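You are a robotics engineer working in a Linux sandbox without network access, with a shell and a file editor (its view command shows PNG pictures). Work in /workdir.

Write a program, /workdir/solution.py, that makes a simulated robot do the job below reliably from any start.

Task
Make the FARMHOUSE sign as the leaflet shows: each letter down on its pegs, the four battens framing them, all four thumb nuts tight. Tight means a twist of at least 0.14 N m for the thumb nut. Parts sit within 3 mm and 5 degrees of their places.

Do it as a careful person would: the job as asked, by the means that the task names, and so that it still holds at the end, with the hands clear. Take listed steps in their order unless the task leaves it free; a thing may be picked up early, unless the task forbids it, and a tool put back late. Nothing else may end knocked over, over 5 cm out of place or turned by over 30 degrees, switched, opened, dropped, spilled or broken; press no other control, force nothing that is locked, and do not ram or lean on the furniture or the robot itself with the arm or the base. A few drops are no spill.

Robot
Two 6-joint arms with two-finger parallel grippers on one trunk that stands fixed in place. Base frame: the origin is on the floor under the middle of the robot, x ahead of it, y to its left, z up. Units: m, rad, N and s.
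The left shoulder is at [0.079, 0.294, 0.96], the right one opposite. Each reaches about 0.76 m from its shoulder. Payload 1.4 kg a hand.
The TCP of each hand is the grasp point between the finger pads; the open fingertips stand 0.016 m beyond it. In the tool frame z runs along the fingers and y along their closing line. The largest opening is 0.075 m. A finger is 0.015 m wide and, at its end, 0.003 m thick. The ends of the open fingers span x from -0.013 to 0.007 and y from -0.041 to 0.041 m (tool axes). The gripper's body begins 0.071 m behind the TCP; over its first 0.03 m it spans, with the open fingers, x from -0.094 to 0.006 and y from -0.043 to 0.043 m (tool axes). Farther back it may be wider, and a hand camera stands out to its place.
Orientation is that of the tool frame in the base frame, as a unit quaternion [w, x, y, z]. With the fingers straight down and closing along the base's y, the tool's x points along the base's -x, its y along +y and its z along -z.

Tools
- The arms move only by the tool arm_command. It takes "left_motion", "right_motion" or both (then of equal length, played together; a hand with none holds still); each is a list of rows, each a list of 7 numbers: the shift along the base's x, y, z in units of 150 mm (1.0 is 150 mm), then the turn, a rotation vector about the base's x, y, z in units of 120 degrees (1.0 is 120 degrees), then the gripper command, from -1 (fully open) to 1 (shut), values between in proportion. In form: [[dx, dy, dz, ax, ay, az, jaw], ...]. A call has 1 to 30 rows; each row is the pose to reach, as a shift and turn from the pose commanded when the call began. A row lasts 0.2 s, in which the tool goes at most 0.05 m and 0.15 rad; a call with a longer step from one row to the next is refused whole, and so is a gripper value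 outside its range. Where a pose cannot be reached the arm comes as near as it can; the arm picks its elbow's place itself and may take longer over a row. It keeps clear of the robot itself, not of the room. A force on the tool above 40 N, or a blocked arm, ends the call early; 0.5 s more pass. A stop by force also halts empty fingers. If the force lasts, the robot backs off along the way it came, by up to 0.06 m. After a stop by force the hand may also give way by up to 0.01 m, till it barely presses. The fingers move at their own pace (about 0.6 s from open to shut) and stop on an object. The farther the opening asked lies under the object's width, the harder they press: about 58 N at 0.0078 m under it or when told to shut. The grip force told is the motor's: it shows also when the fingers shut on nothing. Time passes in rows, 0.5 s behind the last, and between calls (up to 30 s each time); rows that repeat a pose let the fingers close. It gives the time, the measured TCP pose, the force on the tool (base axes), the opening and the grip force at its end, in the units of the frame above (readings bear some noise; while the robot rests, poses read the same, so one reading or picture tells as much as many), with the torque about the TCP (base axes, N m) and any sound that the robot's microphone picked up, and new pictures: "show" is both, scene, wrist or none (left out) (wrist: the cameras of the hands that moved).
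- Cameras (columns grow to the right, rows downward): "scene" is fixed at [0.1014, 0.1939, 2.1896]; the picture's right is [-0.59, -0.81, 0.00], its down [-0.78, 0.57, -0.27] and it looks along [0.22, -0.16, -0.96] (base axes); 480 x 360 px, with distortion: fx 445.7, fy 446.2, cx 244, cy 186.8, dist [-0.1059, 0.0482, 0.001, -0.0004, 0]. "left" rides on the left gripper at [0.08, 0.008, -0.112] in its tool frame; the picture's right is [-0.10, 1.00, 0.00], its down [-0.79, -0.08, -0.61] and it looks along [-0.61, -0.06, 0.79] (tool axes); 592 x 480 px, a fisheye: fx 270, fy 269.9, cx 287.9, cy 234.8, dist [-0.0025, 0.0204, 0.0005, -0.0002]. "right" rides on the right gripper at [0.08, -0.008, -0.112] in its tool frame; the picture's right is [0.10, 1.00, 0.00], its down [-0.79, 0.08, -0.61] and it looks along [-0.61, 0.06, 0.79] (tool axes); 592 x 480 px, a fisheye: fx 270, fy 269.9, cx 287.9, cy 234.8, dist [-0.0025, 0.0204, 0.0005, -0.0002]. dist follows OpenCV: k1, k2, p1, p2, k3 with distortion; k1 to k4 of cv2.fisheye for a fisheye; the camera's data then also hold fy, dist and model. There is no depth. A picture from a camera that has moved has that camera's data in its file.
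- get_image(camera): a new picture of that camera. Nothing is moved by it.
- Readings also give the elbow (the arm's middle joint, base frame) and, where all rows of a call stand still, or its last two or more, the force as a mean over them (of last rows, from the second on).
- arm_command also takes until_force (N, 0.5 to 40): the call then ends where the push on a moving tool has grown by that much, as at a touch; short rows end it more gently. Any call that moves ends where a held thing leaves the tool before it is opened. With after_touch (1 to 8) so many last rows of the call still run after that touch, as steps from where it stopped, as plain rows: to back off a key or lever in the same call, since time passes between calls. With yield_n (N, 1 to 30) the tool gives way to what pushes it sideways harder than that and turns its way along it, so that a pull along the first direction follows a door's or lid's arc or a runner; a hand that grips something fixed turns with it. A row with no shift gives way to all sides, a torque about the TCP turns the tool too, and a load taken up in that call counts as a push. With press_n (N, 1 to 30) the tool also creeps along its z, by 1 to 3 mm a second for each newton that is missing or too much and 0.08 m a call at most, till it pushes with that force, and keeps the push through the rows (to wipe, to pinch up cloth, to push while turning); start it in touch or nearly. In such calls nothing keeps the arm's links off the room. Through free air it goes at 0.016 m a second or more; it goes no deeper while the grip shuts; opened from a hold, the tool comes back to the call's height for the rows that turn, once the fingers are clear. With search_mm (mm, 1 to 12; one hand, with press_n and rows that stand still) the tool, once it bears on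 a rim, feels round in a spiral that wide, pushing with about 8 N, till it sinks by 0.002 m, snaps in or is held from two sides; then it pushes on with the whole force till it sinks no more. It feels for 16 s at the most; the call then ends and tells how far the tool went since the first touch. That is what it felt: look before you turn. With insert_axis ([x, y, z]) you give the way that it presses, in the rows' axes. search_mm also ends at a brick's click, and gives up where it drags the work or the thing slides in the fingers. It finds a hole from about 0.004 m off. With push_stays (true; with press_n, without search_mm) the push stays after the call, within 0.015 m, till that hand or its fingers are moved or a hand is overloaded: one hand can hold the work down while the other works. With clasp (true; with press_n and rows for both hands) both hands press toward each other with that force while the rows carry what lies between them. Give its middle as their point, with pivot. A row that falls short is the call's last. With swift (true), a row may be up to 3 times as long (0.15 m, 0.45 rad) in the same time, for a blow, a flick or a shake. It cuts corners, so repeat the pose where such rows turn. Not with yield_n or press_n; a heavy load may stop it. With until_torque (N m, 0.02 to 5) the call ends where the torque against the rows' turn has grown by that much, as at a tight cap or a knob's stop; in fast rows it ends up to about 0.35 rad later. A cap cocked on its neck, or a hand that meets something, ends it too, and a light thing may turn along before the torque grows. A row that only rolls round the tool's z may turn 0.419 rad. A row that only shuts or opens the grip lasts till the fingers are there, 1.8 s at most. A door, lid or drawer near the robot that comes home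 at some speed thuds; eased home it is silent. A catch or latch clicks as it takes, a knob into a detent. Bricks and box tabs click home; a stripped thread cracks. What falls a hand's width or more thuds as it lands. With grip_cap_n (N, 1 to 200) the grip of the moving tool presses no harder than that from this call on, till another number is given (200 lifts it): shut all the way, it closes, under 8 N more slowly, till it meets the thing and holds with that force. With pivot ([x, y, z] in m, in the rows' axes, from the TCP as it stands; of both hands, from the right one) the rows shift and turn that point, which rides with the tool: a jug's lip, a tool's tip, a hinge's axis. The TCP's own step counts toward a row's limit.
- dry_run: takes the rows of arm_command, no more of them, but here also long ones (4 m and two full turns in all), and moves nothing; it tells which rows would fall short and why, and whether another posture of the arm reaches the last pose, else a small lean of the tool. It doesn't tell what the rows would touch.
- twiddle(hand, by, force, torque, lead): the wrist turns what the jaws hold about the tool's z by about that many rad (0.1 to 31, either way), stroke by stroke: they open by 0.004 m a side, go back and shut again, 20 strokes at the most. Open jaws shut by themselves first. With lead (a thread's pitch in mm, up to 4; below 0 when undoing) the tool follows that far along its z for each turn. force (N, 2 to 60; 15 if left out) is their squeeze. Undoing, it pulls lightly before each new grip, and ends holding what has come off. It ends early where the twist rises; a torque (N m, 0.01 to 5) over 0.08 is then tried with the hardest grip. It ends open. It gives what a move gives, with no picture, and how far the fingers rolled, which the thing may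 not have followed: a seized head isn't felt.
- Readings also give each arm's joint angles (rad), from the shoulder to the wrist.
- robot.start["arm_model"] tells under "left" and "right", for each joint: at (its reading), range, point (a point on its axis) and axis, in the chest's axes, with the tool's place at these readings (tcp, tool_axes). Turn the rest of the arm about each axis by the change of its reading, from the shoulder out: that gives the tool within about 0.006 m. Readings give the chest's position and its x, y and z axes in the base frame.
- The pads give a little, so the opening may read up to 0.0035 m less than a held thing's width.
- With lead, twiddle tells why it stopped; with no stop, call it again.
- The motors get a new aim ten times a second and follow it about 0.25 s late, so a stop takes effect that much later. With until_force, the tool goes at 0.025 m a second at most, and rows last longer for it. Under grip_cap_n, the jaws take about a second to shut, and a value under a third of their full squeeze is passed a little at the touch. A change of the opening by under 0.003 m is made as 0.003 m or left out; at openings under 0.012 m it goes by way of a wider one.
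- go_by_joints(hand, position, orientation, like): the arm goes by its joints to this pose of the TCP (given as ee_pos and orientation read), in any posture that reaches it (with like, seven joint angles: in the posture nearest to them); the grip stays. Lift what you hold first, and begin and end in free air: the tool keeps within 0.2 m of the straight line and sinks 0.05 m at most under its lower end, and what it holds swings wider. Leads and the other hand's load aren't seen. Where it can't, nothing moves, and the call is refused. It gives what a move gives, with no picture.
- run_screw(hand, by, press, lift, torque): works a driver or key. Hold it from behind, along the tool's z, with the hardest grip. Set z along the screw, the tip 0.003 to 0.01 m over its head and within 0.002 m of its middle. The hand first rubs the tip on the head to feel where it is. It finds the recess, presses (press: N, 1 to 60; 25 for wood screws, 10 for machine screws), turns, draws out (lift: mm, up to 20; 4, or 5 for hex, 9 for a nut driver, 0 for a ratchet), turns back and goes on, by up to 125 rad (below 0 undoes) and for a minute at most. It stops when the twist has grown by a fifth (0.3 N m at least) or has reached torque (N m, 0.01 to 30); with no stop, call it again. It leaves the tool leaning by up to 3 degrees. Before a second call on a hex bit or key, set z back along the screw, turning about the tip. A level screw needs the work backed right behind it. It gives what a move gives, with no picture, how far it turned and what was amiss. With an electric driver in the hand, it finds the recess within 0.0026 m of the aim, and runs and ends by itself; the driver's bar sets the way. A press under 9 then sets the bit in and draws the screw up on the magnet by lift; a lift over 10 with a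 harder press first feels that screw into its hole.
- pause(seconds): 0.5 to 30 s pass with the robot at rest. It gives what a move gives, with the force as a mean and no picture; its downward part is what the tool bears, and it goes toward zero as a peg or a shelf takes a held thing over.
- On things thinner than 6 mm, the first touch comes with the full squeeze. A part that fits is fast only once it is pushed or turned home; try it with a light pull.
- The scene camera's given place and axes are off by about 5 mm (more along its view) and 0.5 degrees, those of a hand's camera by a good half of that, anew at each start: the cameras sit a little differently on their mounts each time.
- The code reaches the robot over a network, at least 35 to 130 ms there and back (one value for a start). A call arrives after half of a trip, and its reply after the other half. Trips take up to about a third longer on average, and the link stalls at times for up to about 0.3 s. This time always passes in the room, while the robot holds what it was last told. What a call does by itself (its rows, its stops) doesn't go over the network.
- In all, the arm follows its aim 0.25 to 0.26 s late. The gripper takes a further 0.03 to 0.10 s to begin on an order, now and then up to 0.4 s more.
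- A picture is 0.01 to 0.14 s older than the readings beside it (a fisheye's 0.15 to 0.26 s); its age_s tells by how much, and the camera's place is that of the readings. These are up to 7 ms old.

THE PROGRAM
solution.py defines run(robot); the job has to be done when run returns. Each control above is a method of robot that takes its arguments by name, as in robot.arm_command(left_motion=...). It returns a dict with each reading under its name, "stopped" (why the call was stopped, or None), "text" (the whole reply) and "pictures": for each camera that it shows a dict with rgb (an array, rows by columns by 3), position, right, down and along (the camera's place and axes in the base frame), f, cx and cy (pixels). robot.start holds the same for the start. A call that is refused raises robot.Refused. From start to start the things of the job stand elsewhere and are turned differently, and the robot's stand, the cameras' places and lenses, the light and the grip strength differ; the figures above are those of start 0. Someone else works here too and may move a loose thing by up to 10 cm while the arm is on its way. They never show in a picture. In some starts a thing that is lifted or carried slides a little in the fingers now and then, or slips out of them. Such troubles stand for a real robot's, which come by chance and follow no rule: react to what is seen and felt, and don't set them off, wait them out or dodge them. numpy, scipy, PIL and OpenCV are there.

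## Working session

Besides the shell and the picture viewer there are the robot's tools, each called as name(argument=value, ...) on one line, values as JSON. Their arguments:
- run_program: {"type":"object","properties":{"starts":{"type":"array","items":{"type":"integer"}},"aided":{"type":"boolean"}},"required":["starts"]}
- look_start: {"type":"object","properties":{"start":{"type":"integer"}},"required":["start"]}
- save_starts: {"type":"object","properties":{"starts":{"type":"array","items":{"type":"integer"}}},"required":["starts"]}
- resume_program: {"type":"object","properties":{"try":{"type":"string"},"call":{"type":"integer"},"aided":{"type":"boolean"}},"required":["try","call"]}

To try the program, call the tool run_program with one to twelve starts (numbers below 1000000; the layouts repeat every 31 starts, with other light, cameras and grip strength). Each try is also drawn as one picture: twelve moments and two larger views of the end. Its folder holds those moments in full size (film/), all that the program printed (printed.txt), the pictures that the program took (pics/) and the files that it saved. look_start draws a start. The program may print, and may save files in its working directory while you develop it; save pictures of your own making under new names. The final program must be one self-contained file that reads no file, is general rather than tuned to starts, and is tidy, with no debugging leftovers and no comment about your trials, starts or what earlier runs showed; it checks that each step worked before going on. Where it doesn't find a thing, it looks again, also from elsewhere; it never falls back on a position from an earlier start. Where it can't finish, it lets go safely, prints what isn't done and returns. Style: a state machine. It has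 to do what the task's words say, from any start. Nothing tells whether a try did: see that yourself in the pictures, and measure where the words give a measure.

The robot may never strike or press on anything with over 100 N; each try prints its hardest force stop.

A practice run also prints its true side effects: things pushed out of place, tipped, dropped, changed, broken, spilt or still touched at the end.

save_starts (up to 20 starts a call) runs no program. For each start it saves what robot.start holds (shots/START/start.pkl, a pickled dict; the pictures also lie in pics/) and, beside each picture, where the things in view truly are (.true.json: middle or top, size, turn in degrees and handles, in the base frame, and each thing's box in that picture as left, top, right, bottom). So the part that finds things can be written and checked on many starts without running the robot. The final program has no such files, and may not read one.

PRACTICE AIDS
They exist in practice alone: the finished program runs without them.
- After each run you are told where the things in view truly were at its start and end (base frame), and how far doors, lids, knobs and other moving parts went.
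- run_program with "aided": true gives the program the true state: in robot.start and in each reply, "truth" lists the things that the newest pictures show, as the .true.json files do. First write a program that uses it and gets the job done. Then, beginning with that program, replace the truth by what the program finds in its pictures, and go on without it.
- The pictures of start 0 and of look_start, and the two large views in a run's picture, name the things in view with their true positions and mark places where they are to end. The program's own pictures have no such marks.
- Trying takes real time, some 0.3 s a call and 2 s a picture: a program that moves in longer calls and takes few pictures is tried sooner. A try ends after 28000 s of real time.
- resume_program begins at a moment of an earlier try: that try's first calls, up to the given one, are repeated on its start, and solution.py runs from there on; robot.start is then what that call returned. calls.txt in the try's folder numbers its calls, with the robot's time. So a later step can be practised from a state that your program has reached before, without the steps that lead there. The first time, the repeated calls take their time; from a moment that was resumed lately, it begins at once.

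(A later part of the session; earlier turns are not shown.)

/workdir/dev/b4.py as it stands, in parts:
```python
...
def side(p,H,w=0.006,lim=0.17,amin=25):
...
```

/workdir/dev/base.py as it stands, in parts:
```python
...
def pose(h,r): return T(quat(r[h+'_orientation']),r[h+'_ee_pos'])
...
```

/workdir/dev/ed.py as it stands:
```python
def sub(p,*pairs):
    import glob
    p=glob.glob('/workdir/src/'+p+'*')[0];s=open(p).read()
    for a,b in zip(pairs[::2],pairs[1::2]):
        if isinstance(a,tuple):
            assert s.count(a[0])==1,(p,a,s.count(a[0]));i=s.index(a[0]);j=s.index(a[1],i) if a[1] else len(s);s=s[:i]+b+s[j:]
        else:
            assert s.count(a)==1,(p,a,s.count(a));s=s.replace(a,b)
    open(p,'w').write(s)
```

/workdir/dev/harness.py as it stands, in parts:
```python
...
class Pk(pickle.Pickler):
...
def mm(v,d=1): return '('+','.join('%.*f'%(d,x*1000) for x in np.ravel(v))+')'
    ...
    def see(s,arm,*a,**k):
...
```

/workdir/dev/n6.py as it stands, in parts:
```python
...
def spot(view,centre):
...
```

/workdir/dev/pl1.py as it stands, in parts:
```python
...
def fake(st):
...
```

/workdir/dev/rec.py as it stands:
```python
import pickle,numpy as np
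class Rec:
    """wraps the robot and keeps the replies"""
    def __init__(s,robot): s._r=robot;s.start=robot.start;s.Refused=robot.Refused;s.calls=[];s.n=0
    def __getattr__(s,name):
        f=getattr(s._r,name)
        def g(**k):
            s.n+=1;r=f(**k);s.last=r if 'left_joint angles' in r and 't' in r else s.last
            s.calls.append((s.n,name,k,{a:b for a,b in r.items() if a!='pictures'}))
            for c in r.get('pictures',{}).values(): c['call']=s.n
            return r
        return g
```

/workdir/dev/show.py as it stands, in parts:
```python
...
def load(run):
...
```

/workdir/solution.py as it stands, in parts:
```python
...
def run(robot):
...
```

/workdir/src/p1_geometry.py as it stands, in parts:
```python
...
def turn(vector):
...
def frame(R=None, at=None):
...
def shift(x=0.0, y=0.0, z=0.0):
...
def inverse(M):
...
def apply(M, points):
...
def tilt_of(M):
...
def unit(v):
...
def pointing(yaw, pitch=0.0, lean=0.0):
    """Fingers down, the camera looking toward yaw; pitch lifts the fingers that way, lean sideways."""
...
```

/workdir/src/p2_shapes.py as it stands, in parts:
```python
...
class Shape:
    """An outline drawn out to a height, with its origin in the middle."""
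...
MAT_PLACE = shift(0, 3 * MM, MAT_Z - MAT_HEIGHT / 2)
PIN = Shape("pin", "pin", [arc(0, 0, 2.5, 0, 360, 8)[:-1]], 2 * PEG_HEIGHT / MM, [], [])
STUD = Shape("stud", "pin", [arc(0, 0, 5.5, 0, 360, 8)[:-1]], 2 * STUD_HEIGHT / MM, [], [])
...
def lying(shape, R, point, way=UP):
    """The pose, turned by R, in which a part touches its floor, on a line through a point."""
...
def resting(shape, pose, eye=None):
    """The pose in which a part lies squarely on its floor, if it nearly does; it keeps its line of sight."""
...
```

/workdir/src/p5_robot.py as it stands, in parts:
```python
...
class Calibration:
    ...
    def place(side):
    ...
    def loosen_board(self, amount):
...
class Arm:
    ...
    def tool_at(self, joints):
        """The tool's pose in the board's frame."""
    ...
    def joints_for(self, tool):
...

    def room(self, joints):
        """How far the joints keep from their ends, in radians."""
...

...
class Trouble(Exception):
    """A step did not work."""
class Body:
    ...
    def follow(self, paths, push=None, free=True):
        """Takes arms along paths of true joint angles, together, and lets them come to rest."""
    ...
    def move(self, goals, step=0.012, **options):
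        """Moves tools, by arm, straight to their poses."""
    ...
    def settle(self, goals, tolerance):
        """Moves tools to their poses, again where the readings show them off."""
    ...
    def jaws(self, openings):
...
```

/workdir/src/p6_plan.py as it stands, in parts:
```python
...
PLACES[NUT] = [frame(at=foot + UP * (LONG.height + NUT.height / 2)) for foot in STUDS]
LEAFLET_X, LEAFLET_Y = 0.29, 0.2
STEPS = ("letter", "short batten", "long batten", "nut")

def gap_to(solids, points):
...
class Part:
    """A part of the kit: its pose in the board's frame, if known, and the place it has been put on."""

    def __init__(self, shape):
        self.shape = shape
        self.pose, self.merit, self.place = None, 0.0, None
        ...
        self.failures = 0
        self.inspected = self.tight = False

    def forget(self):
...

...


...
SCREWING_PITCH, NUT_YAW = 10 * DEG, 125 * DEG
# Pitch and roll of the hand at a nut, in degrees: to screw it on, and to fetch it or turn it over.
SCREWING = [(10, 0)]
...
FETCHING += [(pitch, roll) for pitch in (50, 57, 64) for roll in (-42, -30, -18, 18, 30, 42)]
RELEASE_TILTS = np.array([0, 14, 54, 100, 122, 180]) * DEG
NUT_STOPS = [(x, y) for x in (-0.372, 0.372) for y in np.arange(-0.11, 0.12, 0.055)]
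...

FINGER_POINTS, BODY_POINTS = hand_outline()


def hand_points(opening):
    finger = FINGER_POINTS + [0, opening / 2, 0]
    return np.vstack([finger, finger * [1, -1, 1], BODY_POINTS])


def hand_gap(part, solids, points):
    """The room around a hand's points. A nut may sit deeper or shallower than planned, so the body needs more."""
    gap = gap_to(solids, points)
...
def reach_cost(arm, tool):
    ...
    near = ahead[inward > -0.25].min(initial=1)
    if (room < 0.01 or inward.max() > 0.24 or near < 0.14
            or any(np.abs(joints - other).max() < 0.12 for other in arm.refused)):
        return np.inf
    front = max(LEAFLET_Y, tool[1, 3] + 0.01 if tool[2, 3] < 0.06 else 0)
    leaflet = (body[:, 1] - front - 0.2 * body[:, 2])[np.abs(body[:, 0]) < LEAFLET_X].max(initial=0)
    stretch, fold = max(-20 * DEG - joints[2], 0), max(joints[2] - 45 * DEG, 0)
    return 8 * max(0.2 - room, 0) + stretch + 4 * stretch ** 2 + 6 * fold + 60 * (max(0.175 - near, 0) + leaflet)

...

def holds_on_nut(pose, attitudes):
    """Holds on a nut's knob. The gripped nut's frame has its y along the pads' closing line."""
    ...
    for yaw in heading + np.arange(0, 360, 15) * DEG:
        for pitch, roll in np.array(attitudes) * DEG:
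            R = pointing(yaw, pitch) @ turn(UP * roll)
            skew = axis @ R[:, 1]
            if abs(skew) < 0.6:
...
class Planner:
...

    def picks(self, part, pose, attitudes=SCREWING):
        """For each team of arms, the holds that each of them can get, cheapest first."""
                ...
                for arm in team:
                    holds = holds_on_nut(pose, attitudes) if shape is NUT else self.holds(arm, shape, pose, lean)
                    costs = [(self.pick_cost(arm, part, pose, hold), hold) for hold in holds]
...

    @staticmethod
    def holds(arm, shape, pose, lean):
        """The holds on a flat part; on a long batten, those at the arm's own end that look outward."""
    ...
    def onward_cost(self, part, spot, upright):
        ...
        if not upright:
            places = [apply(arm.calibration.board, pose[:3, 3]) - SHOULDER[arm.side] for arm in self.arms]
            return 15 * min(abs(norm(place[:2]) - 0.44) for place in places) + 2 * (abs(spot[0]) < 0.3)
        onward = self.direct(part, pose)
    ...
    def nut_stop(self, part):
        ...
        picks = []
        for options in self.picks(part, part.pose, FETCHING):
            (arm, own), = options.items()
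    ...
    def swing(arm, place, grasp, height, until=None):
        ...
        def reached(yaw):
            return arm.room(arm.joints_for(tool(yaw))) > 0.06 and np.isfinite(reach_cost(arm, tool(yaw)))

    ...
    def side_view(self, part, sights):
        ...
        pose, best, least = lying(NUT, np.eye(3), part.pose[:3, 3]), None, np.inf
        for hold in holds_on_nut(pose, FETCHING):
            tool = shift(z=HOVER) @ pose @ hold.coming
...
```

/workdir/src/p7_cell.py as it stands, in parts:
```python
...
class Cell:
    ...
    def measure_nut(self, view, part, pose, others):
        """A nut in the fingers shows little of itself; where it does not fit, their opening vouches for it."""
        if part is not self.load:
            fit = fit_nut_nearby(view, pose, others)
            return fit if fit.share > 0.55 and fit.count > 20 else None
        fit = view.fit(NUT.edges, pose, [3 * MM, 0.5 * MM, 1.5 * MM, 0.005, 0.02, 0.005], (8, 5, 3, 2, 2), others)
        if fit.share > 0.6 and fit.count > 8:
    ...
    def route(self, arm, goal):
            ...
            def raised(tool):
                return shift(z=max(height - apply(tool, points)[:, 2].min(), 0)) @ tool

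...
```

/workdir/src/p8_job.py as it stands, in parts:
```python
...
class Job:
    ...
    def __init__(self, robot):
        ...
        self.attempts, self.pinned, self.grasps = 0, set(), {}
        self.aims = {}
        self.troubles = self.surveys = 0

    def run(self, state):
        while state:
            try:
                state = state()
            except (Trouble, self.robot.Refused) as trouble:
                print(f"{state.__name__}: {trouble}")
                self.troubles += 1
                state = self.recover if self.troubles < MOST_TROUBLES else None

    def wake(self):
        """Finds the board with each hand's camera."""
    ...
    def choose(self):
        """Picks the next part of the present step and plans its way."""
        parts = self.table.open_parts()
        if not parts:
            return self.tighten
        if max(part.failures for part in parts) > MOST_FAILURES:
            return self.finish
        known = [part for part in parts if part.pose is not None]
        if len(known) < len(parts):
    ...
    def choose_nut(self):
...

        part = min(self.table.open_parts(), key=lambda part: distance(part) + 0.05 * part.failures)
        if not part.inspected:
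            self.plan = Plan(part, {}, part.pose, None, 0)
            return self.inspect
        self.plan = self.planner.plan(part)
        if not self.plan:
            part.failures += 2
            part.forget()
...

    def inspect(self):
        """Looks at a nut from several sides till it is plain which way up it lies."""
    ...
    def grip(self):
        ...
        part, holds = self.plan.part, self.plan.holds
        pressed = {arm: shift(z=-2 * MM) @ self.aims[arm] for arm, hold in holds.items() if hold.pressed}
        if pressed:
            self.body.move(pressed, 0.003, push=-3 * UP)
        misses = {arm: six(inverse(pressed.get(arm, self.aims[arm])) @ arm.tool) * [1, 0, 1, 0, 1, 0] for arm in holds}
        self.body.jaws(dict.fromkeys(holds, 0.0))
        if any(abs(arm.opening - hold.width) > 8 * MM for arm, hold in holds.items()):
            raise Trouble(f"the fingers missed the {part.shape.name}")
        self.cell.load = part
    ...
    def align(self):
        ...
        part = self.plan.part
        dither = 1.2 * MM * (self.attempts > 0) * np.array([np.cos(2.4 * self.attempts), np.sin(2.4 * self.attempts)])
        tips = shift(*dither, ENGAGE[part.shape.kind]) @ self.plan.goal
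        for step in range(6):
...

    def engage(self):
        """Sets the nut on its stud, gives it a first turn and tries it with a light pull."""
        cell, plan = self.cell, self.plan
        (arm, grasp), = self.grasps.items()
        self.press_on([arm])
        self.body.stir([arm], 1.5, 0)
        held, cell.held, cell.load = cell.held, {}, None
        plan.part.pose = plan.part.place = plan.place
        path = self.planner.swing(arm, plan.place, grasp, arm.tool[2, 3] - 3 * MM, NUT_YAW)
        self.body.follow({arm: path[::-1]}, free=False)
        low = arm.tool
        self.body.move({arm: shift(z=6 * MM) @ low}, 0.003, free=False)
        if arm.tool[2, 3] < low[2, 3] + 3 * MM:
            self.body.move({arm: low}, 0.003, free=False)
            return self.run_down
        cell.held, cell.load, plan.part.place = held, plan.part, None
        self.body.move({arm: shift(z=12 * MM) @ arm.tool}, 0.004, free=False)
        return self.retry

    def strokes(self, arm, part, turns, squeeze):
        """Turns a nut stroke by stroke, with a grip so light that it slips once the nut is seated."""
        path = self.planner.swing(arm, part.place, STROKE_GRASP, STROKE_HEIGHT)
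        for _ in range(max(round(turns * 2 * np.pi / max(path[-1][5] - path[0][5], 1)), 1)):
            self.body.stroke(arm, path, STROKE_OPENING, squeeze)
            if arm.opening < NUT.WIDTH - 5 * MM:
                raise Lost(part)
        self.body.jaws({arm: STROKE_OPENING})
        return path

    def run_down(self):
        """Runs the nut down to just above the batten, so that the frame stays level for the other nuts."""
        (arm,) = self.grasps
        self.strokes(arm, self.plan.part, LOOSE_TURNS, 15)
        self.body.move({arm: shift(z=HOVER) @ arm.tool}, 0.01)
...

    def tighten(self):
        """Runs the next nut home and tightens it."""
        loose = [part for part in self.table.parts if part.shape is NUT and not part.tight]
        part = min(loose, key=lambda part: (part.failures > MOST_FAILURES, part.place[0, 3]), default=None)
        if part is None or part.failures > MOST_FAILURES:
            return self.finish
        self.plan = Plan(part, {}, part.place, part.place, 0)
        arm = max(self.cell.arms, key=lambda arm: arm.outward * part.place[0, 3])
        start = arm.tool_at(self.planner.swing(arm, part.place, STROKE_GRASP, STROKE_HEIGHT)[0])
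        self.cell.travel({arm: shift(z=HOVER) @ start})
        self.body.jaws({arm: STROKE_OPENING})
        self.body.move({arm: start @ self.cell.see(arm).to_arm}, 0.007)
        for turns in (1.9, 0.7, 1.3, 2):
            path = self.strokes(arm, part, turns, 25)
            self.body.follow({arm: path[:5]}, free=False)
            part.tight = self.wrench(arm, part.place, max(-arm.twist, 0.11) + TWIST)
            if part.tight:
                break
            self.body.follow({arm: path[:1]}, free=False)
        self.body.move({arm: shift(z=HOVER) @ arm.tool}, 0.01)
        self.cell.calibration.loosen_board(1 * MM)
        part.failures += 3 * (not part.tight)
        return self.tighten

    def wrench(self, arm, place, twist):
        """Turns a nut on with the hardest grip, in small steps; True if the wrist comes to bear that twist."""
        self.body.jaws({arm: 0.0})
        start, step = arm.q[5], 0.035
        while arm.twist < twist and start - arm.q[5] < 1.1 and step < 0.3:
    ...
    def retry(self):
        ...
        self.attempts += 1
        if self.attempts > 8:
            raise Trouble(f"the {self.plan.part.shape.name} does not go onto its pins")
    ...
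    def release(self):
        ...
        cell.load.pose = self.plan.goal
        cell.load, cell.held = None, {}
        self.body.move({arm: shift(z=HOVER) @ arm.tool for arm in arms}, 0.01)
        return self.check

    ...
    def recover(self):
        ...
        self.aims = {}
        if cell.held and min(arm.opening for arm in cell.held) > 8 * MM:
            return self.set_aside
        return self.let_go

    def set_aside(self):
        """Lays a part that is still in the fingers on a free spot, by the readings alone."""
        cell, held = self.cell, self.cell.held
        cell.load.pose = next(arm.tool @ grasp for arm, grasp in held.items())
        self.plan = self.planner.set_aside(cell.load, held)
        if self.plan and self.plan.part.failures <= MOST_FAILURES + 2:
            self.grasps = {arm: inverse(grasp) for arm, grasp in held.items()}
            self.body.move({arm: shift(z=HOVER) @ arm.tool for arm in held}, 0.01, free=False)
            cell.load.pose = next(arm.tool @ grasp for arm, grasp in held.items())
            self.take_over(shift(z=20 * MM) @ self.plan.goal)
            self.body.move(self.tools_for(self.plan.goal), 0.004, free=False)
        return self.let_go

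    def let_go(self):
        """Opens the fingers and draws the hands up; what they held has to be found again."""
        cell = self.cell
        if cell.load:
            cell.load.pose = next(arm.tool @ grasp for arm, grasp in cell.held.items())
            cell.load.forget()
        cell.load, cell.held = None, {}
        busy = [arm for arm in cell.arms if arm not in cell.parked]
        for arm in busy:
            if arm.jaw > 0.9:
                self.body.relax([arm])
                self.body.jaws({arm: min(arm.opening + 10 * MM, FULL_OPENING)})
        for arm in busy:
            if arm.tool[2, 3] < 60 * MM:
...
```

View /workdir/v/o.png

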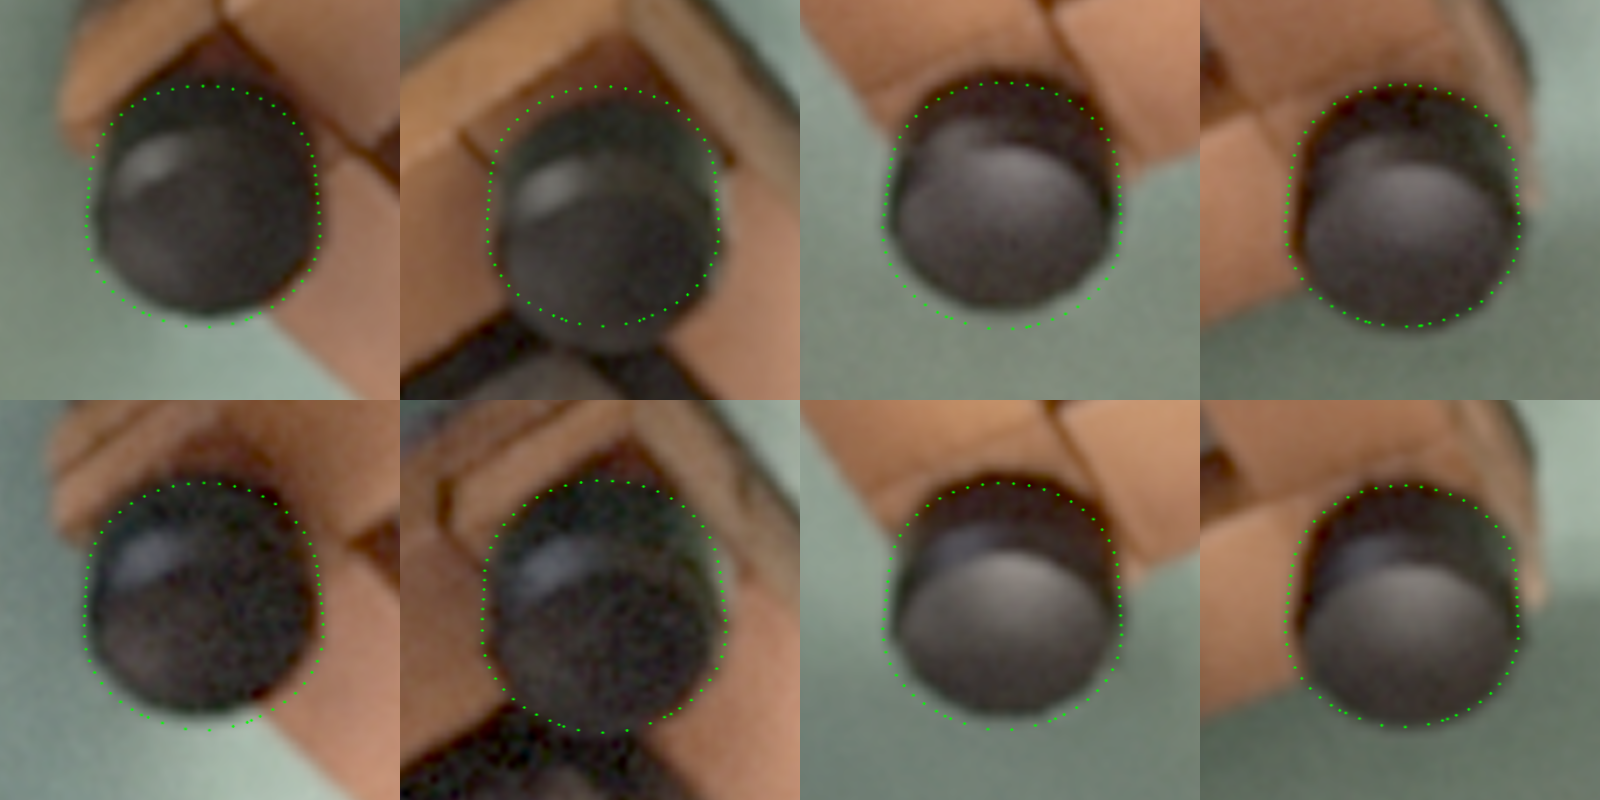

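```bash
cd /workdir/dev; cp -r ../src ../old/src_027; cat > x16.py <<'E'
from ed import sub
sub('p6','LEAFLET_X, LEAFLET_Y = 0.29, 0.2\n','LEAFLET_X, LEAFLET_Y, WALL_X = 0.29, 0.2, 0.6\n',
('# Pitch and roll of the hand at a nut','RELEASE_TILTS'),
'''FETCHING_PITCHES = np.array([-33, -22, -6, 10, 24, 36, 47]) * DEG
FARTHEST_NUT = 0.675
''',
('FINGER_POINTS, BODY_POINTS = hand_outline()','def hand_points'),
'''FINGER_POINTS, BODY_POINTS = hand_outline()
WRIST_POINTS = np.array([(-44, 0, -166), (-44, 0, -240)]) * MM


def over_the_wall(tool):
    """How much too near the hand or the wrist comes to the wall at the table's right end."""
    return max(apply(tool, BODY_POINTS)[:, 0].max() + 15 * MM, apply(tool, WRIST_POINTS)[:, 0].max() + 90 * MM) - WALL_X


''',
'''    if (room < 0.01 or inward.max() > 0.24 or near < 0.14
''','''    if (room < 0.01 or inward.max() > 0.24 or near < 0.14 or over_the_wall(tool) > 0
''',
('    front = max(LEAFLET_Y','    stretch, fold'),
'''    x, y, z = tool[:3, 3]
    front = np.maximum(LEAFLET_Y, (z < 0.06) * (y + 0.01 - np.maximum(np.sign(x) * (x - body[:, 0]) - 0.03, 0)))
    leaflet = (body[:, 1] - front - 0.2 * body[:, 2])[np.abs(body[:, 0]) < LEAFLET_X + 0.06 * (z < 0.06)].max(initial=0)
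''',
'def holds_on_nut(pose, attitudes):','def holds_on_nut(pose, pitches):',
'''        for pitch, roll in np.array(attitudes) * DEG:
            R = pointing(yaw, pitch) @ turn(UP * roll)
''','''        for pitch in pitches:
            R = pointing(yaw, pitch)
''',
'attitudes=SCREWING):','pitches=(SCREWING_PITCH,)):','holds_on_nut(pose, attitudes) if','holds_on_nut(pose, pitches) if',
'part.pose, FETCHING):','part.pose, FETCHING_PITCHES):','holds_on_nut(pose, FETCHING):','holds_on_nut(pose, FETCHING_PITCHES):',
('    def set_aside','    @staticmethod\n    def swing'),
'''    def pull(self, part):
        """For a nut out of reach: an arm, its tool with a fingertip on the nut's top, and a way nearer; else None."""
        top = part.pose[:3, 3] + UP * NUT.height / 2
        arm = min(self.arms, key=lambda arm: norm(arm.offset(top)))
        if norm(arm.offset(top)) < FARTHEST_NUT:
            return None
        away = unit(arm.offset(top))
        way = -away * np.clip((top[1] - MAT_EDGE - 20 * MM) / away[1], 20 * MM, 55 * MM)
        best, least = None, np.inf
        for yaw in np.arctan2(away[1], away[0]) + np.arange(-45, 46, 15) * DEG:
            for pitch in np.arange(42, 67, 3) * DEG:
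                for roll in np.array([-90, -75, 75, 90]) * DEG:
                    R = pointing(yaw, pitch) @ turn(UP * roll)
                    tool = frame(R, top + R[:, 2] * [1, 1, 0] * 7 * MM + UP * 2 * MM - R[:, 2] * 16 * MM)
                    stroke = [shift(*(share * way - UP * 8 * MM)) @ tool for share in (0, 1)]
                    cost = max(pose_cost(arm, pose) for pose in stroke) + 4 * pitch + abs(np.cos(roll))
                    if cost < least:
                        points = np.vstack([apply(pose, hand_points(0)) for pose in stroke])
                        if min(height_above_ground(points), gap_to(self.obstacles(part, part.pose), points)) > 3 * MM:
                            best, least = (arm, tool, way), cost
        return best

''',
'arm.joints_for(tool(yaw))) > 0.06','arm.joints_for(tool(yaw))) > 0.17',
'''            places = [apply(arm.calibration.board, pose[:3, 3]) - SHOULDER[arm.side] for arm in self.arms]
            return 15 * min(abs(norm(place[:2]) - 0.44) for place in places) + 2 * (abs(spot[0]) < 0.3)''',
'''            return 15 * min(abs(norm(arm.offset(pose[:3, 3])) - 0.38) for arm in self.arms) + 2 * (abs(spot[0]) < 0.3)''')
sub('p2','PIN = Shape(','MAT_EDGE = MAT_PLACE[1, 3] + MAT.outline[:, 1].max()\nPIN = Shape(')
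sub('p5','    def room(self','''    def offset(self, point):
        """The level way from the arm's first axis to a point, in the board's frame."""
        return (point - apply(inverse(self.calibration.board), SHOULDER[self.side] + JOINT_POINTS[0])) * [1, 1, 0]

    def room(self''')
sub('p7','''                return shift(z=max(height - apply(tool, points)[:, 2].min(), 0)) @ tool''',
'''                return shift(-max(over_the_wall(tool), 0), 0, max(height - apply(tool, points)[:, 2].min(), 0)) @ tool''',
('        """A nut in the fingers shows little','        if part is not self.load'),
'''        """A held nut shows little of itself: the grip tells its height, and the opening vouches where no fit does."""
''',
'[3 * MM, 0.5 * MM, 1.5 * MM, 0.005, 0.02, 0.005]','[3 * MM, 0.5 * MM, 0.1 * MM, 0.002, 0.002, 0.002]')
sub('p8','        self.aims = {}\n        self.troubles','        self.aims, self.origins = {}, {}\n        self.troubles',
'''        part = min(self.table.open_parts(), key=lambda part: distance(part) + 0.05 * part.failures)
        if not part.inspected:
            self.plan = Plan(part, {}, part.pose, None, 0)
            return self.inspect
''','''        part = min(self.table.open_parts(), key=lambda part: distance(part) + 0.05 * part.failures)
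        self.plan = Plan(part, {}, part.pose, None, 0)
        if self.planner.pull(part):
            return self.drag
        if not part.inspected:
            return self.inspect
''',
'    def inspect(self):','''    def drag(self):
        """Draws a nut that lies out of reach nearer, with a fingertip on its top."""
        part = self.plan.part
        arm, tool, way = self.planner.pull(part)
        planned = part.pose[:3, 3]
        self.cell.travel({arm: shift(z=HOVER) @ tool})
        self.body.jaws({arm: 0.0})
        for height in (16 * MM, 4 * MM):
            view = self.cell.locate(part, [arm])[arm]
            miss = (resting(NUT, part.pose, view.eye)[:3, 3] - planned) * [1, 1, 0]
            if norm(miss) > 12 * MM:
                raise Trouble("the thumb nut lies otherwise than planned")
            aim = shift(*miss) @ tool @ view.to_arm
            self.body.settle({arm: shift(z=height) @ aim}, 2.5 * MM)
        for goal in (aim, shift(*way) @ aim):
            self.body.move({arm: shift(z=-12 * MM) @ goal}, 0.004, free=False)
        self.body.move({arm: shift(z=HOVER) @ arm.tool}, 0.01, free=False)
        part.pose = shift(*(0.7 * way)) @ part.pose
        part.failures += 1
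        part.forget()
        return self.choose

    def inspect(self):''',
('        pressed = {arm: shift(z=-2','        self.body.jaws(dict.fromkeys(holds, 0.0))'),
'''        pressed = {arm: shift(z=-2 * MM) @ self.aims[arm] for arm, hold in holds.items() if hold.pressed}
        if pressed:
            self.body.move(pressed, 0.003, push=-3 * UP)
        aims = self.aims | {arm: shift(z=arm.tool[2, 3] - aim[2, 3]) @ aim for arm, aim in pressed.items()}
        misses = {arm: six(inverse(aims[arm]) @ arm.tool) * [1, 0, 1, 0, 1, 0] for arm in holds}
        self.origins = self.aims
''',
('        dither = 1.2','        tips = shift(*dither'),
'''        stray = 0.4 * MM * np.clip(self.attempts - 1, 0, 3) if part.shape is NUT else 1.2 * MM * (self.attempts > 0)
        dither = stray * np.array([np.cos(2.4 * self.attempts), np.sin(2.4 * self.attempts)])
''',
('    def engage','    def strokes'),
'''    def engage(self):
        """Sets the nut over its stud. Where it comes to stand on the tip, that tells how it sits in the fingers."""
        cell, part = self.cell, self.plan.part
        (arm,) = self.grasps
        self.press_on([arm])
        view = cell.locate(part, [arm], IN_HAND)[arm]
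        miss = part.pose[:3, 3] - self.plan.place[:3, 3]
        if miss[2] > ENGAGE["nut"] - 2.5 * MM:
            sight = part.pose[:3, 3] - view.eye
            depth = np.clip(ENGAGE["nut"] - miss[2], -4 * MM, 4 * MM)
            cell.held[arm] = inverse(view.tool) @ shift(*(sight * depth / sight[2])) @ part.pose
        elif norm(miss[:2]) < 4 * MM:
            return self.start_thread
        return self.retry

    def start_thread(self):
        """Gives the nut a first turn and tries it with a light pull."""
        cell, plan = self.cell, self.plan
        (arm, grasp), = self.grasps.items()
        path = self.planner.swing(arm, plan.place, grasp, arm.tool[2, 3] - 3 * MM, NUT_YAW)
        self.body.follow({arm: path[::-1]}, free=False)
        low = arm.tool
        self.body.move({arm: shift(z=7 * MM) @ low}, 0.003, free=False)
        if arm.tool[2, 3] < low[2, 3] + 3 * MM:
            plan.part.pose = plan.part.place = plan.place
            cell.held, cell.load = {}, None
            self.body.move({arm: low}, 0.003, free=False)
            return self.run_down
        self.body.move({arm: shift(z=12 * MM) @ arm.tool}, 0.004, free=False)
        self.body.follow({arm: self.planner.swing(arm, plan.place, grasp, arm.tool[2, 3], NUT_YAW)}, free=False)
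        return self.retry

''',
('    def tighten','    def wrench'),
'''    def tighten(self):
        """Runs the next nut home and tightens it; each is gone over again once the others are tight."""
        loose = [part for part in self.table.parts if part.shape is NUT and part.rounds < 2 and part.failures <= MOST_FAILURES]
        if not loose:
            return self.finish
        part = min(loose, key=lambda part: (part.rounds, part.place[0, 3] * (-1) ** part.rounds))
        self.plan = Plan(part, {}, part.place, part.place, 0)
        arm = max(self.cell.arms, key=lambda arm: arm.outward * part.place[0, 3])
        path = self.planner.swing(arm, part.place, STROKE_GRASP, STROKE_HEIGHT)
        start = arm.tool_at(path[4 if part.rounds else 0])
        self.cell.travel({arm: shift(z=HOVER) @ start})
        self.body.jaws({arm: STROKE_OPENING})
        self.body.move({arm: start @ self.cell.see(arm).to_arm}, 0.007)
        for turns in (0, 0.7, 1.3) if part.rounds else (1.9, 0.7, 1.3, 2):
            if turns:
                self.body.follow({arm: path[:1]}, free=False)
                path = self.strokes(arm, part, turns, 25)
                self.body.follow({arm: path[:5]}, free=False)
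            if self.wrench(arm, part.place, max(-arm.twist, 0.11) + TWIST):
                part.rounds += 1
                break
        else:
            part.failures += 3
        self.body.move({arm: shift(z=HOVER) @ arm.tool}, 0.01)
        self.cell.calibration.loosen_board(1 * MM)
        return self.tighten

''',
'if self.attempts > 8:','if self.attempts > 7:',
('        if cell.held and min(arm.opening','    def let_go'),
'''        if cell.held and min(arm.opening for arm in cell.held) > 8 * MM:
            return self.put_back if self.origins else self.set_down
        return self.let_go

    def put_back(self):
        """Takes a part that is still in the fingers back to where it was picked up."""
        origins, self.origins = self.origins, {}
        self.body.move({arm: shift(z=HOVER) @ arm.tool for arm in origins}, 0.01, free=False)
        if len(origins) == 1:
            self.cell.travel({arm: shift(z=20 * MM) @ tool for arm, tool in origins.items()})
        else:
            self.body.move({arm: shift(z=HOVER + 20 * MM) @ tool for arm, tool in origins.items()}, free=False)
        self.body.move({arm: shift(z=-2 * MM) @ tool for arm, tool in origins.items()}, 0.004, free=False)
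        return self.let_go

    def set_down(self):
        """Lowers a part that cannot be taken back onto whatever lies under it."""
        cell = self.cell
        held, cell.held = cell.held, {}
        drop = MAT_Z - min(apply(arm.tool @ grasp, cell.load.shape.rim)[:, 2].min() for arm, grasp in held.items())
        self.body.move({arm: shift(z=drop) @ arm.tool for arm in held}, 0.005, free=False)
        return self.let_go

''',
('        if cell.load:\n            cell.load.pose = next','        busy = '),
'''        busy = [arm for arm in cell.arms if arm not in cell.parked]
        if cell.load:
            cell.load.pose = frame(at=np.mean([arm.tool[:3, 3] for arm in busy], 0))
            cell.load.forget()
        cell.load, cell.held = None, {}
''',
'''cell.load, cell.held = None, {}
        busy = [arm for arm in cell.arms if arm not in cell.parked]
''','cell.load, cell.held = None, {}\n',
'part.shape is NUT and not part.tight]','part.shape is NUT and not part.rounds]',
('    def run(self, state)','    def wake'),
'''    def run(self, state):
        while state:
            try:
                state = state()
            except (Trouble, self.robot.Refused) as trouble:
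                print(f"{state.__name__}: {trouble}")
                self.troubles += 1
                state = self.recover if self.troubles < MOST_TROUBLES + 10 else None

''',
'''        parts = self.table.open_parts()
        if not parts:
            return self.tighten
        if max(part.failures for part in parts) > MOST_FAILURES:
            return self.finish
''','''        parts = self.table.open_parts()
        if self.troubles > MOST_TROUBLES or any(part.failures > MOST_FAILURES for part in parts):
            return self.finish
        if not parts:
            return self.tighten
''')
sub('p6','        self.inspected = self.tight = False\n','        self.inspected, self.rounds = False, 0\n',
'''and the place it has been put on."""''','''and the place it has been put on.

    For a nut, rounds counts how often it has been found tight.
    """''')
E
python3 x16.py; cat > pl7.py <<'E'
from pl1 import *
from harness import mm
for st in map(int,sys.argv[1:]):
    tb,arms,P=fake(st)
    for p in tb.parts:
        if p.shape is not NUT: p.place=tb.free_places(p.shape)[0];p.pose=p.place
    for p in [p for p in tb.parts if p.shape is NUT and p.pose is not None]:
        at=p.pose[:3,3]*[1,1,0];p.pose=lying(NUT,np.eye(3),at);o=[];t0=time.time();r=min(norm(a.offset(at)) for a in arms)
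        if r<.63: continue
        for i in range(6):
            pu=P.pull(p)
            if pu:
                a,T,w=pu;o.append('PULL %s p%.0f yaw%.0f elbow%.2f w%s'%(a.side[0],np.arccos(-T[2,2])/DEG,np.arctan2(T[1,2],T[0,2])/DEG,a.joints_for(T)[2],mm(w[:2],0)));p.pose=lying(NUT,np.eye(3),p.pose[:3,3]+w);continue
            pl=P.plan(p)
            if not pl: o.append('NONE');break
            (a,h),=pl.holds.items();T=p.pose@h.coming;G=pl.goal@h.tool
            o.append('%s%.0f p%.0f/%.0f%s t%.0f'%(a.side[0],pl.cost,np.arccos(-T[2,2])/DEG,np.arccos(-G[2,2])/DEG,mm(pl.goal[:2,3],0),tilt_of(pl.goal)/DEG));break
        print(st,'x%.2f'%arms[0].calibration.state[0],mm(at[:2],0),'r%.3f'%r,' | '.join(o),'%.0fs'%(time.time()-t0),flush=True)
E
(python3 pl7.py 2 5 8 9 13 12 17 > /tmp/a.txt 2>&1 &) ; python3 pl7.py 16 21 23 27 28 11; sleep 3; cat /tmp/a.txt
```

```text
16 x0.48 (-305,259) r0.695 PULL l p51 yaw69 elbow-0.55 w(-6,-55) | l1 p47/47(-372,-55) t0 1s
21 x0.42 (254,320) r0.682 PULL r p45 yaw105 elbow-0.58 w(0,-55) | r1 p47/47(372,-55) t0 1s
23 x0.52 (-238,260) r0.729 PULL l p57 yaw72 elbow-0.81 w(-3,-55) | NONE 0s
23 x0.52 (291,226) r0.672 r3 p47/47(372,-110) t0 1s
27 x0.47 (-38,217) r0.671 NONE 0s
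28 x0.42 (-345,296) r0.667 l2 p47/47(-372,-55) t0 1s
11 x0.40 (230,316) r0.655 r2 p47/47(372,-55) t0 1s
2 x0.41 (-270,338) r0.702 PULL l p51 yaw65 elbow-0.63 w(-9,-54) | l1 p47/47(-372,0) t0 1s
5 x0.51 (-369,223) r0.688 PULL l p48 yaw112 elbow-0.56 w(4,-30) | l2 p47/47(-372,-110) t0 1s
5 x0.51 (313,270) r0.715 PULL r p57 yaw106 elbow-0.63 w(1,-55) | r2 p47/47(372,-110) t0 1s
8 x0.47 (-306,233) r0.660 l2 p47/47(-372,-110) t0 1s
8 x0.47 (278,280) r0.700 PULL r p54 yaw80 elbow-0.62 w(-9,-54) | r2 p47/47(372,-110) t0 1s
9 x0.51 (-308,272) r0.719 PULL l p57 yaw73 elbow-0.69 w(-2,-55) | l2 p47/47(-372,-110) t0 1s
13 x0.46 (290,301) r0.710 PULL r p57 yaw77 elbow-0.67 w(-12,-54) | r2 p47/47(-372,-110) t0 1s
12 x0.47 (-268,265) r0.674 l3 p47/47(-372,-55) t0 1s
12 x0.47 (361,199) r0.635 r1 p47/47(372,-110) t0 1s
```

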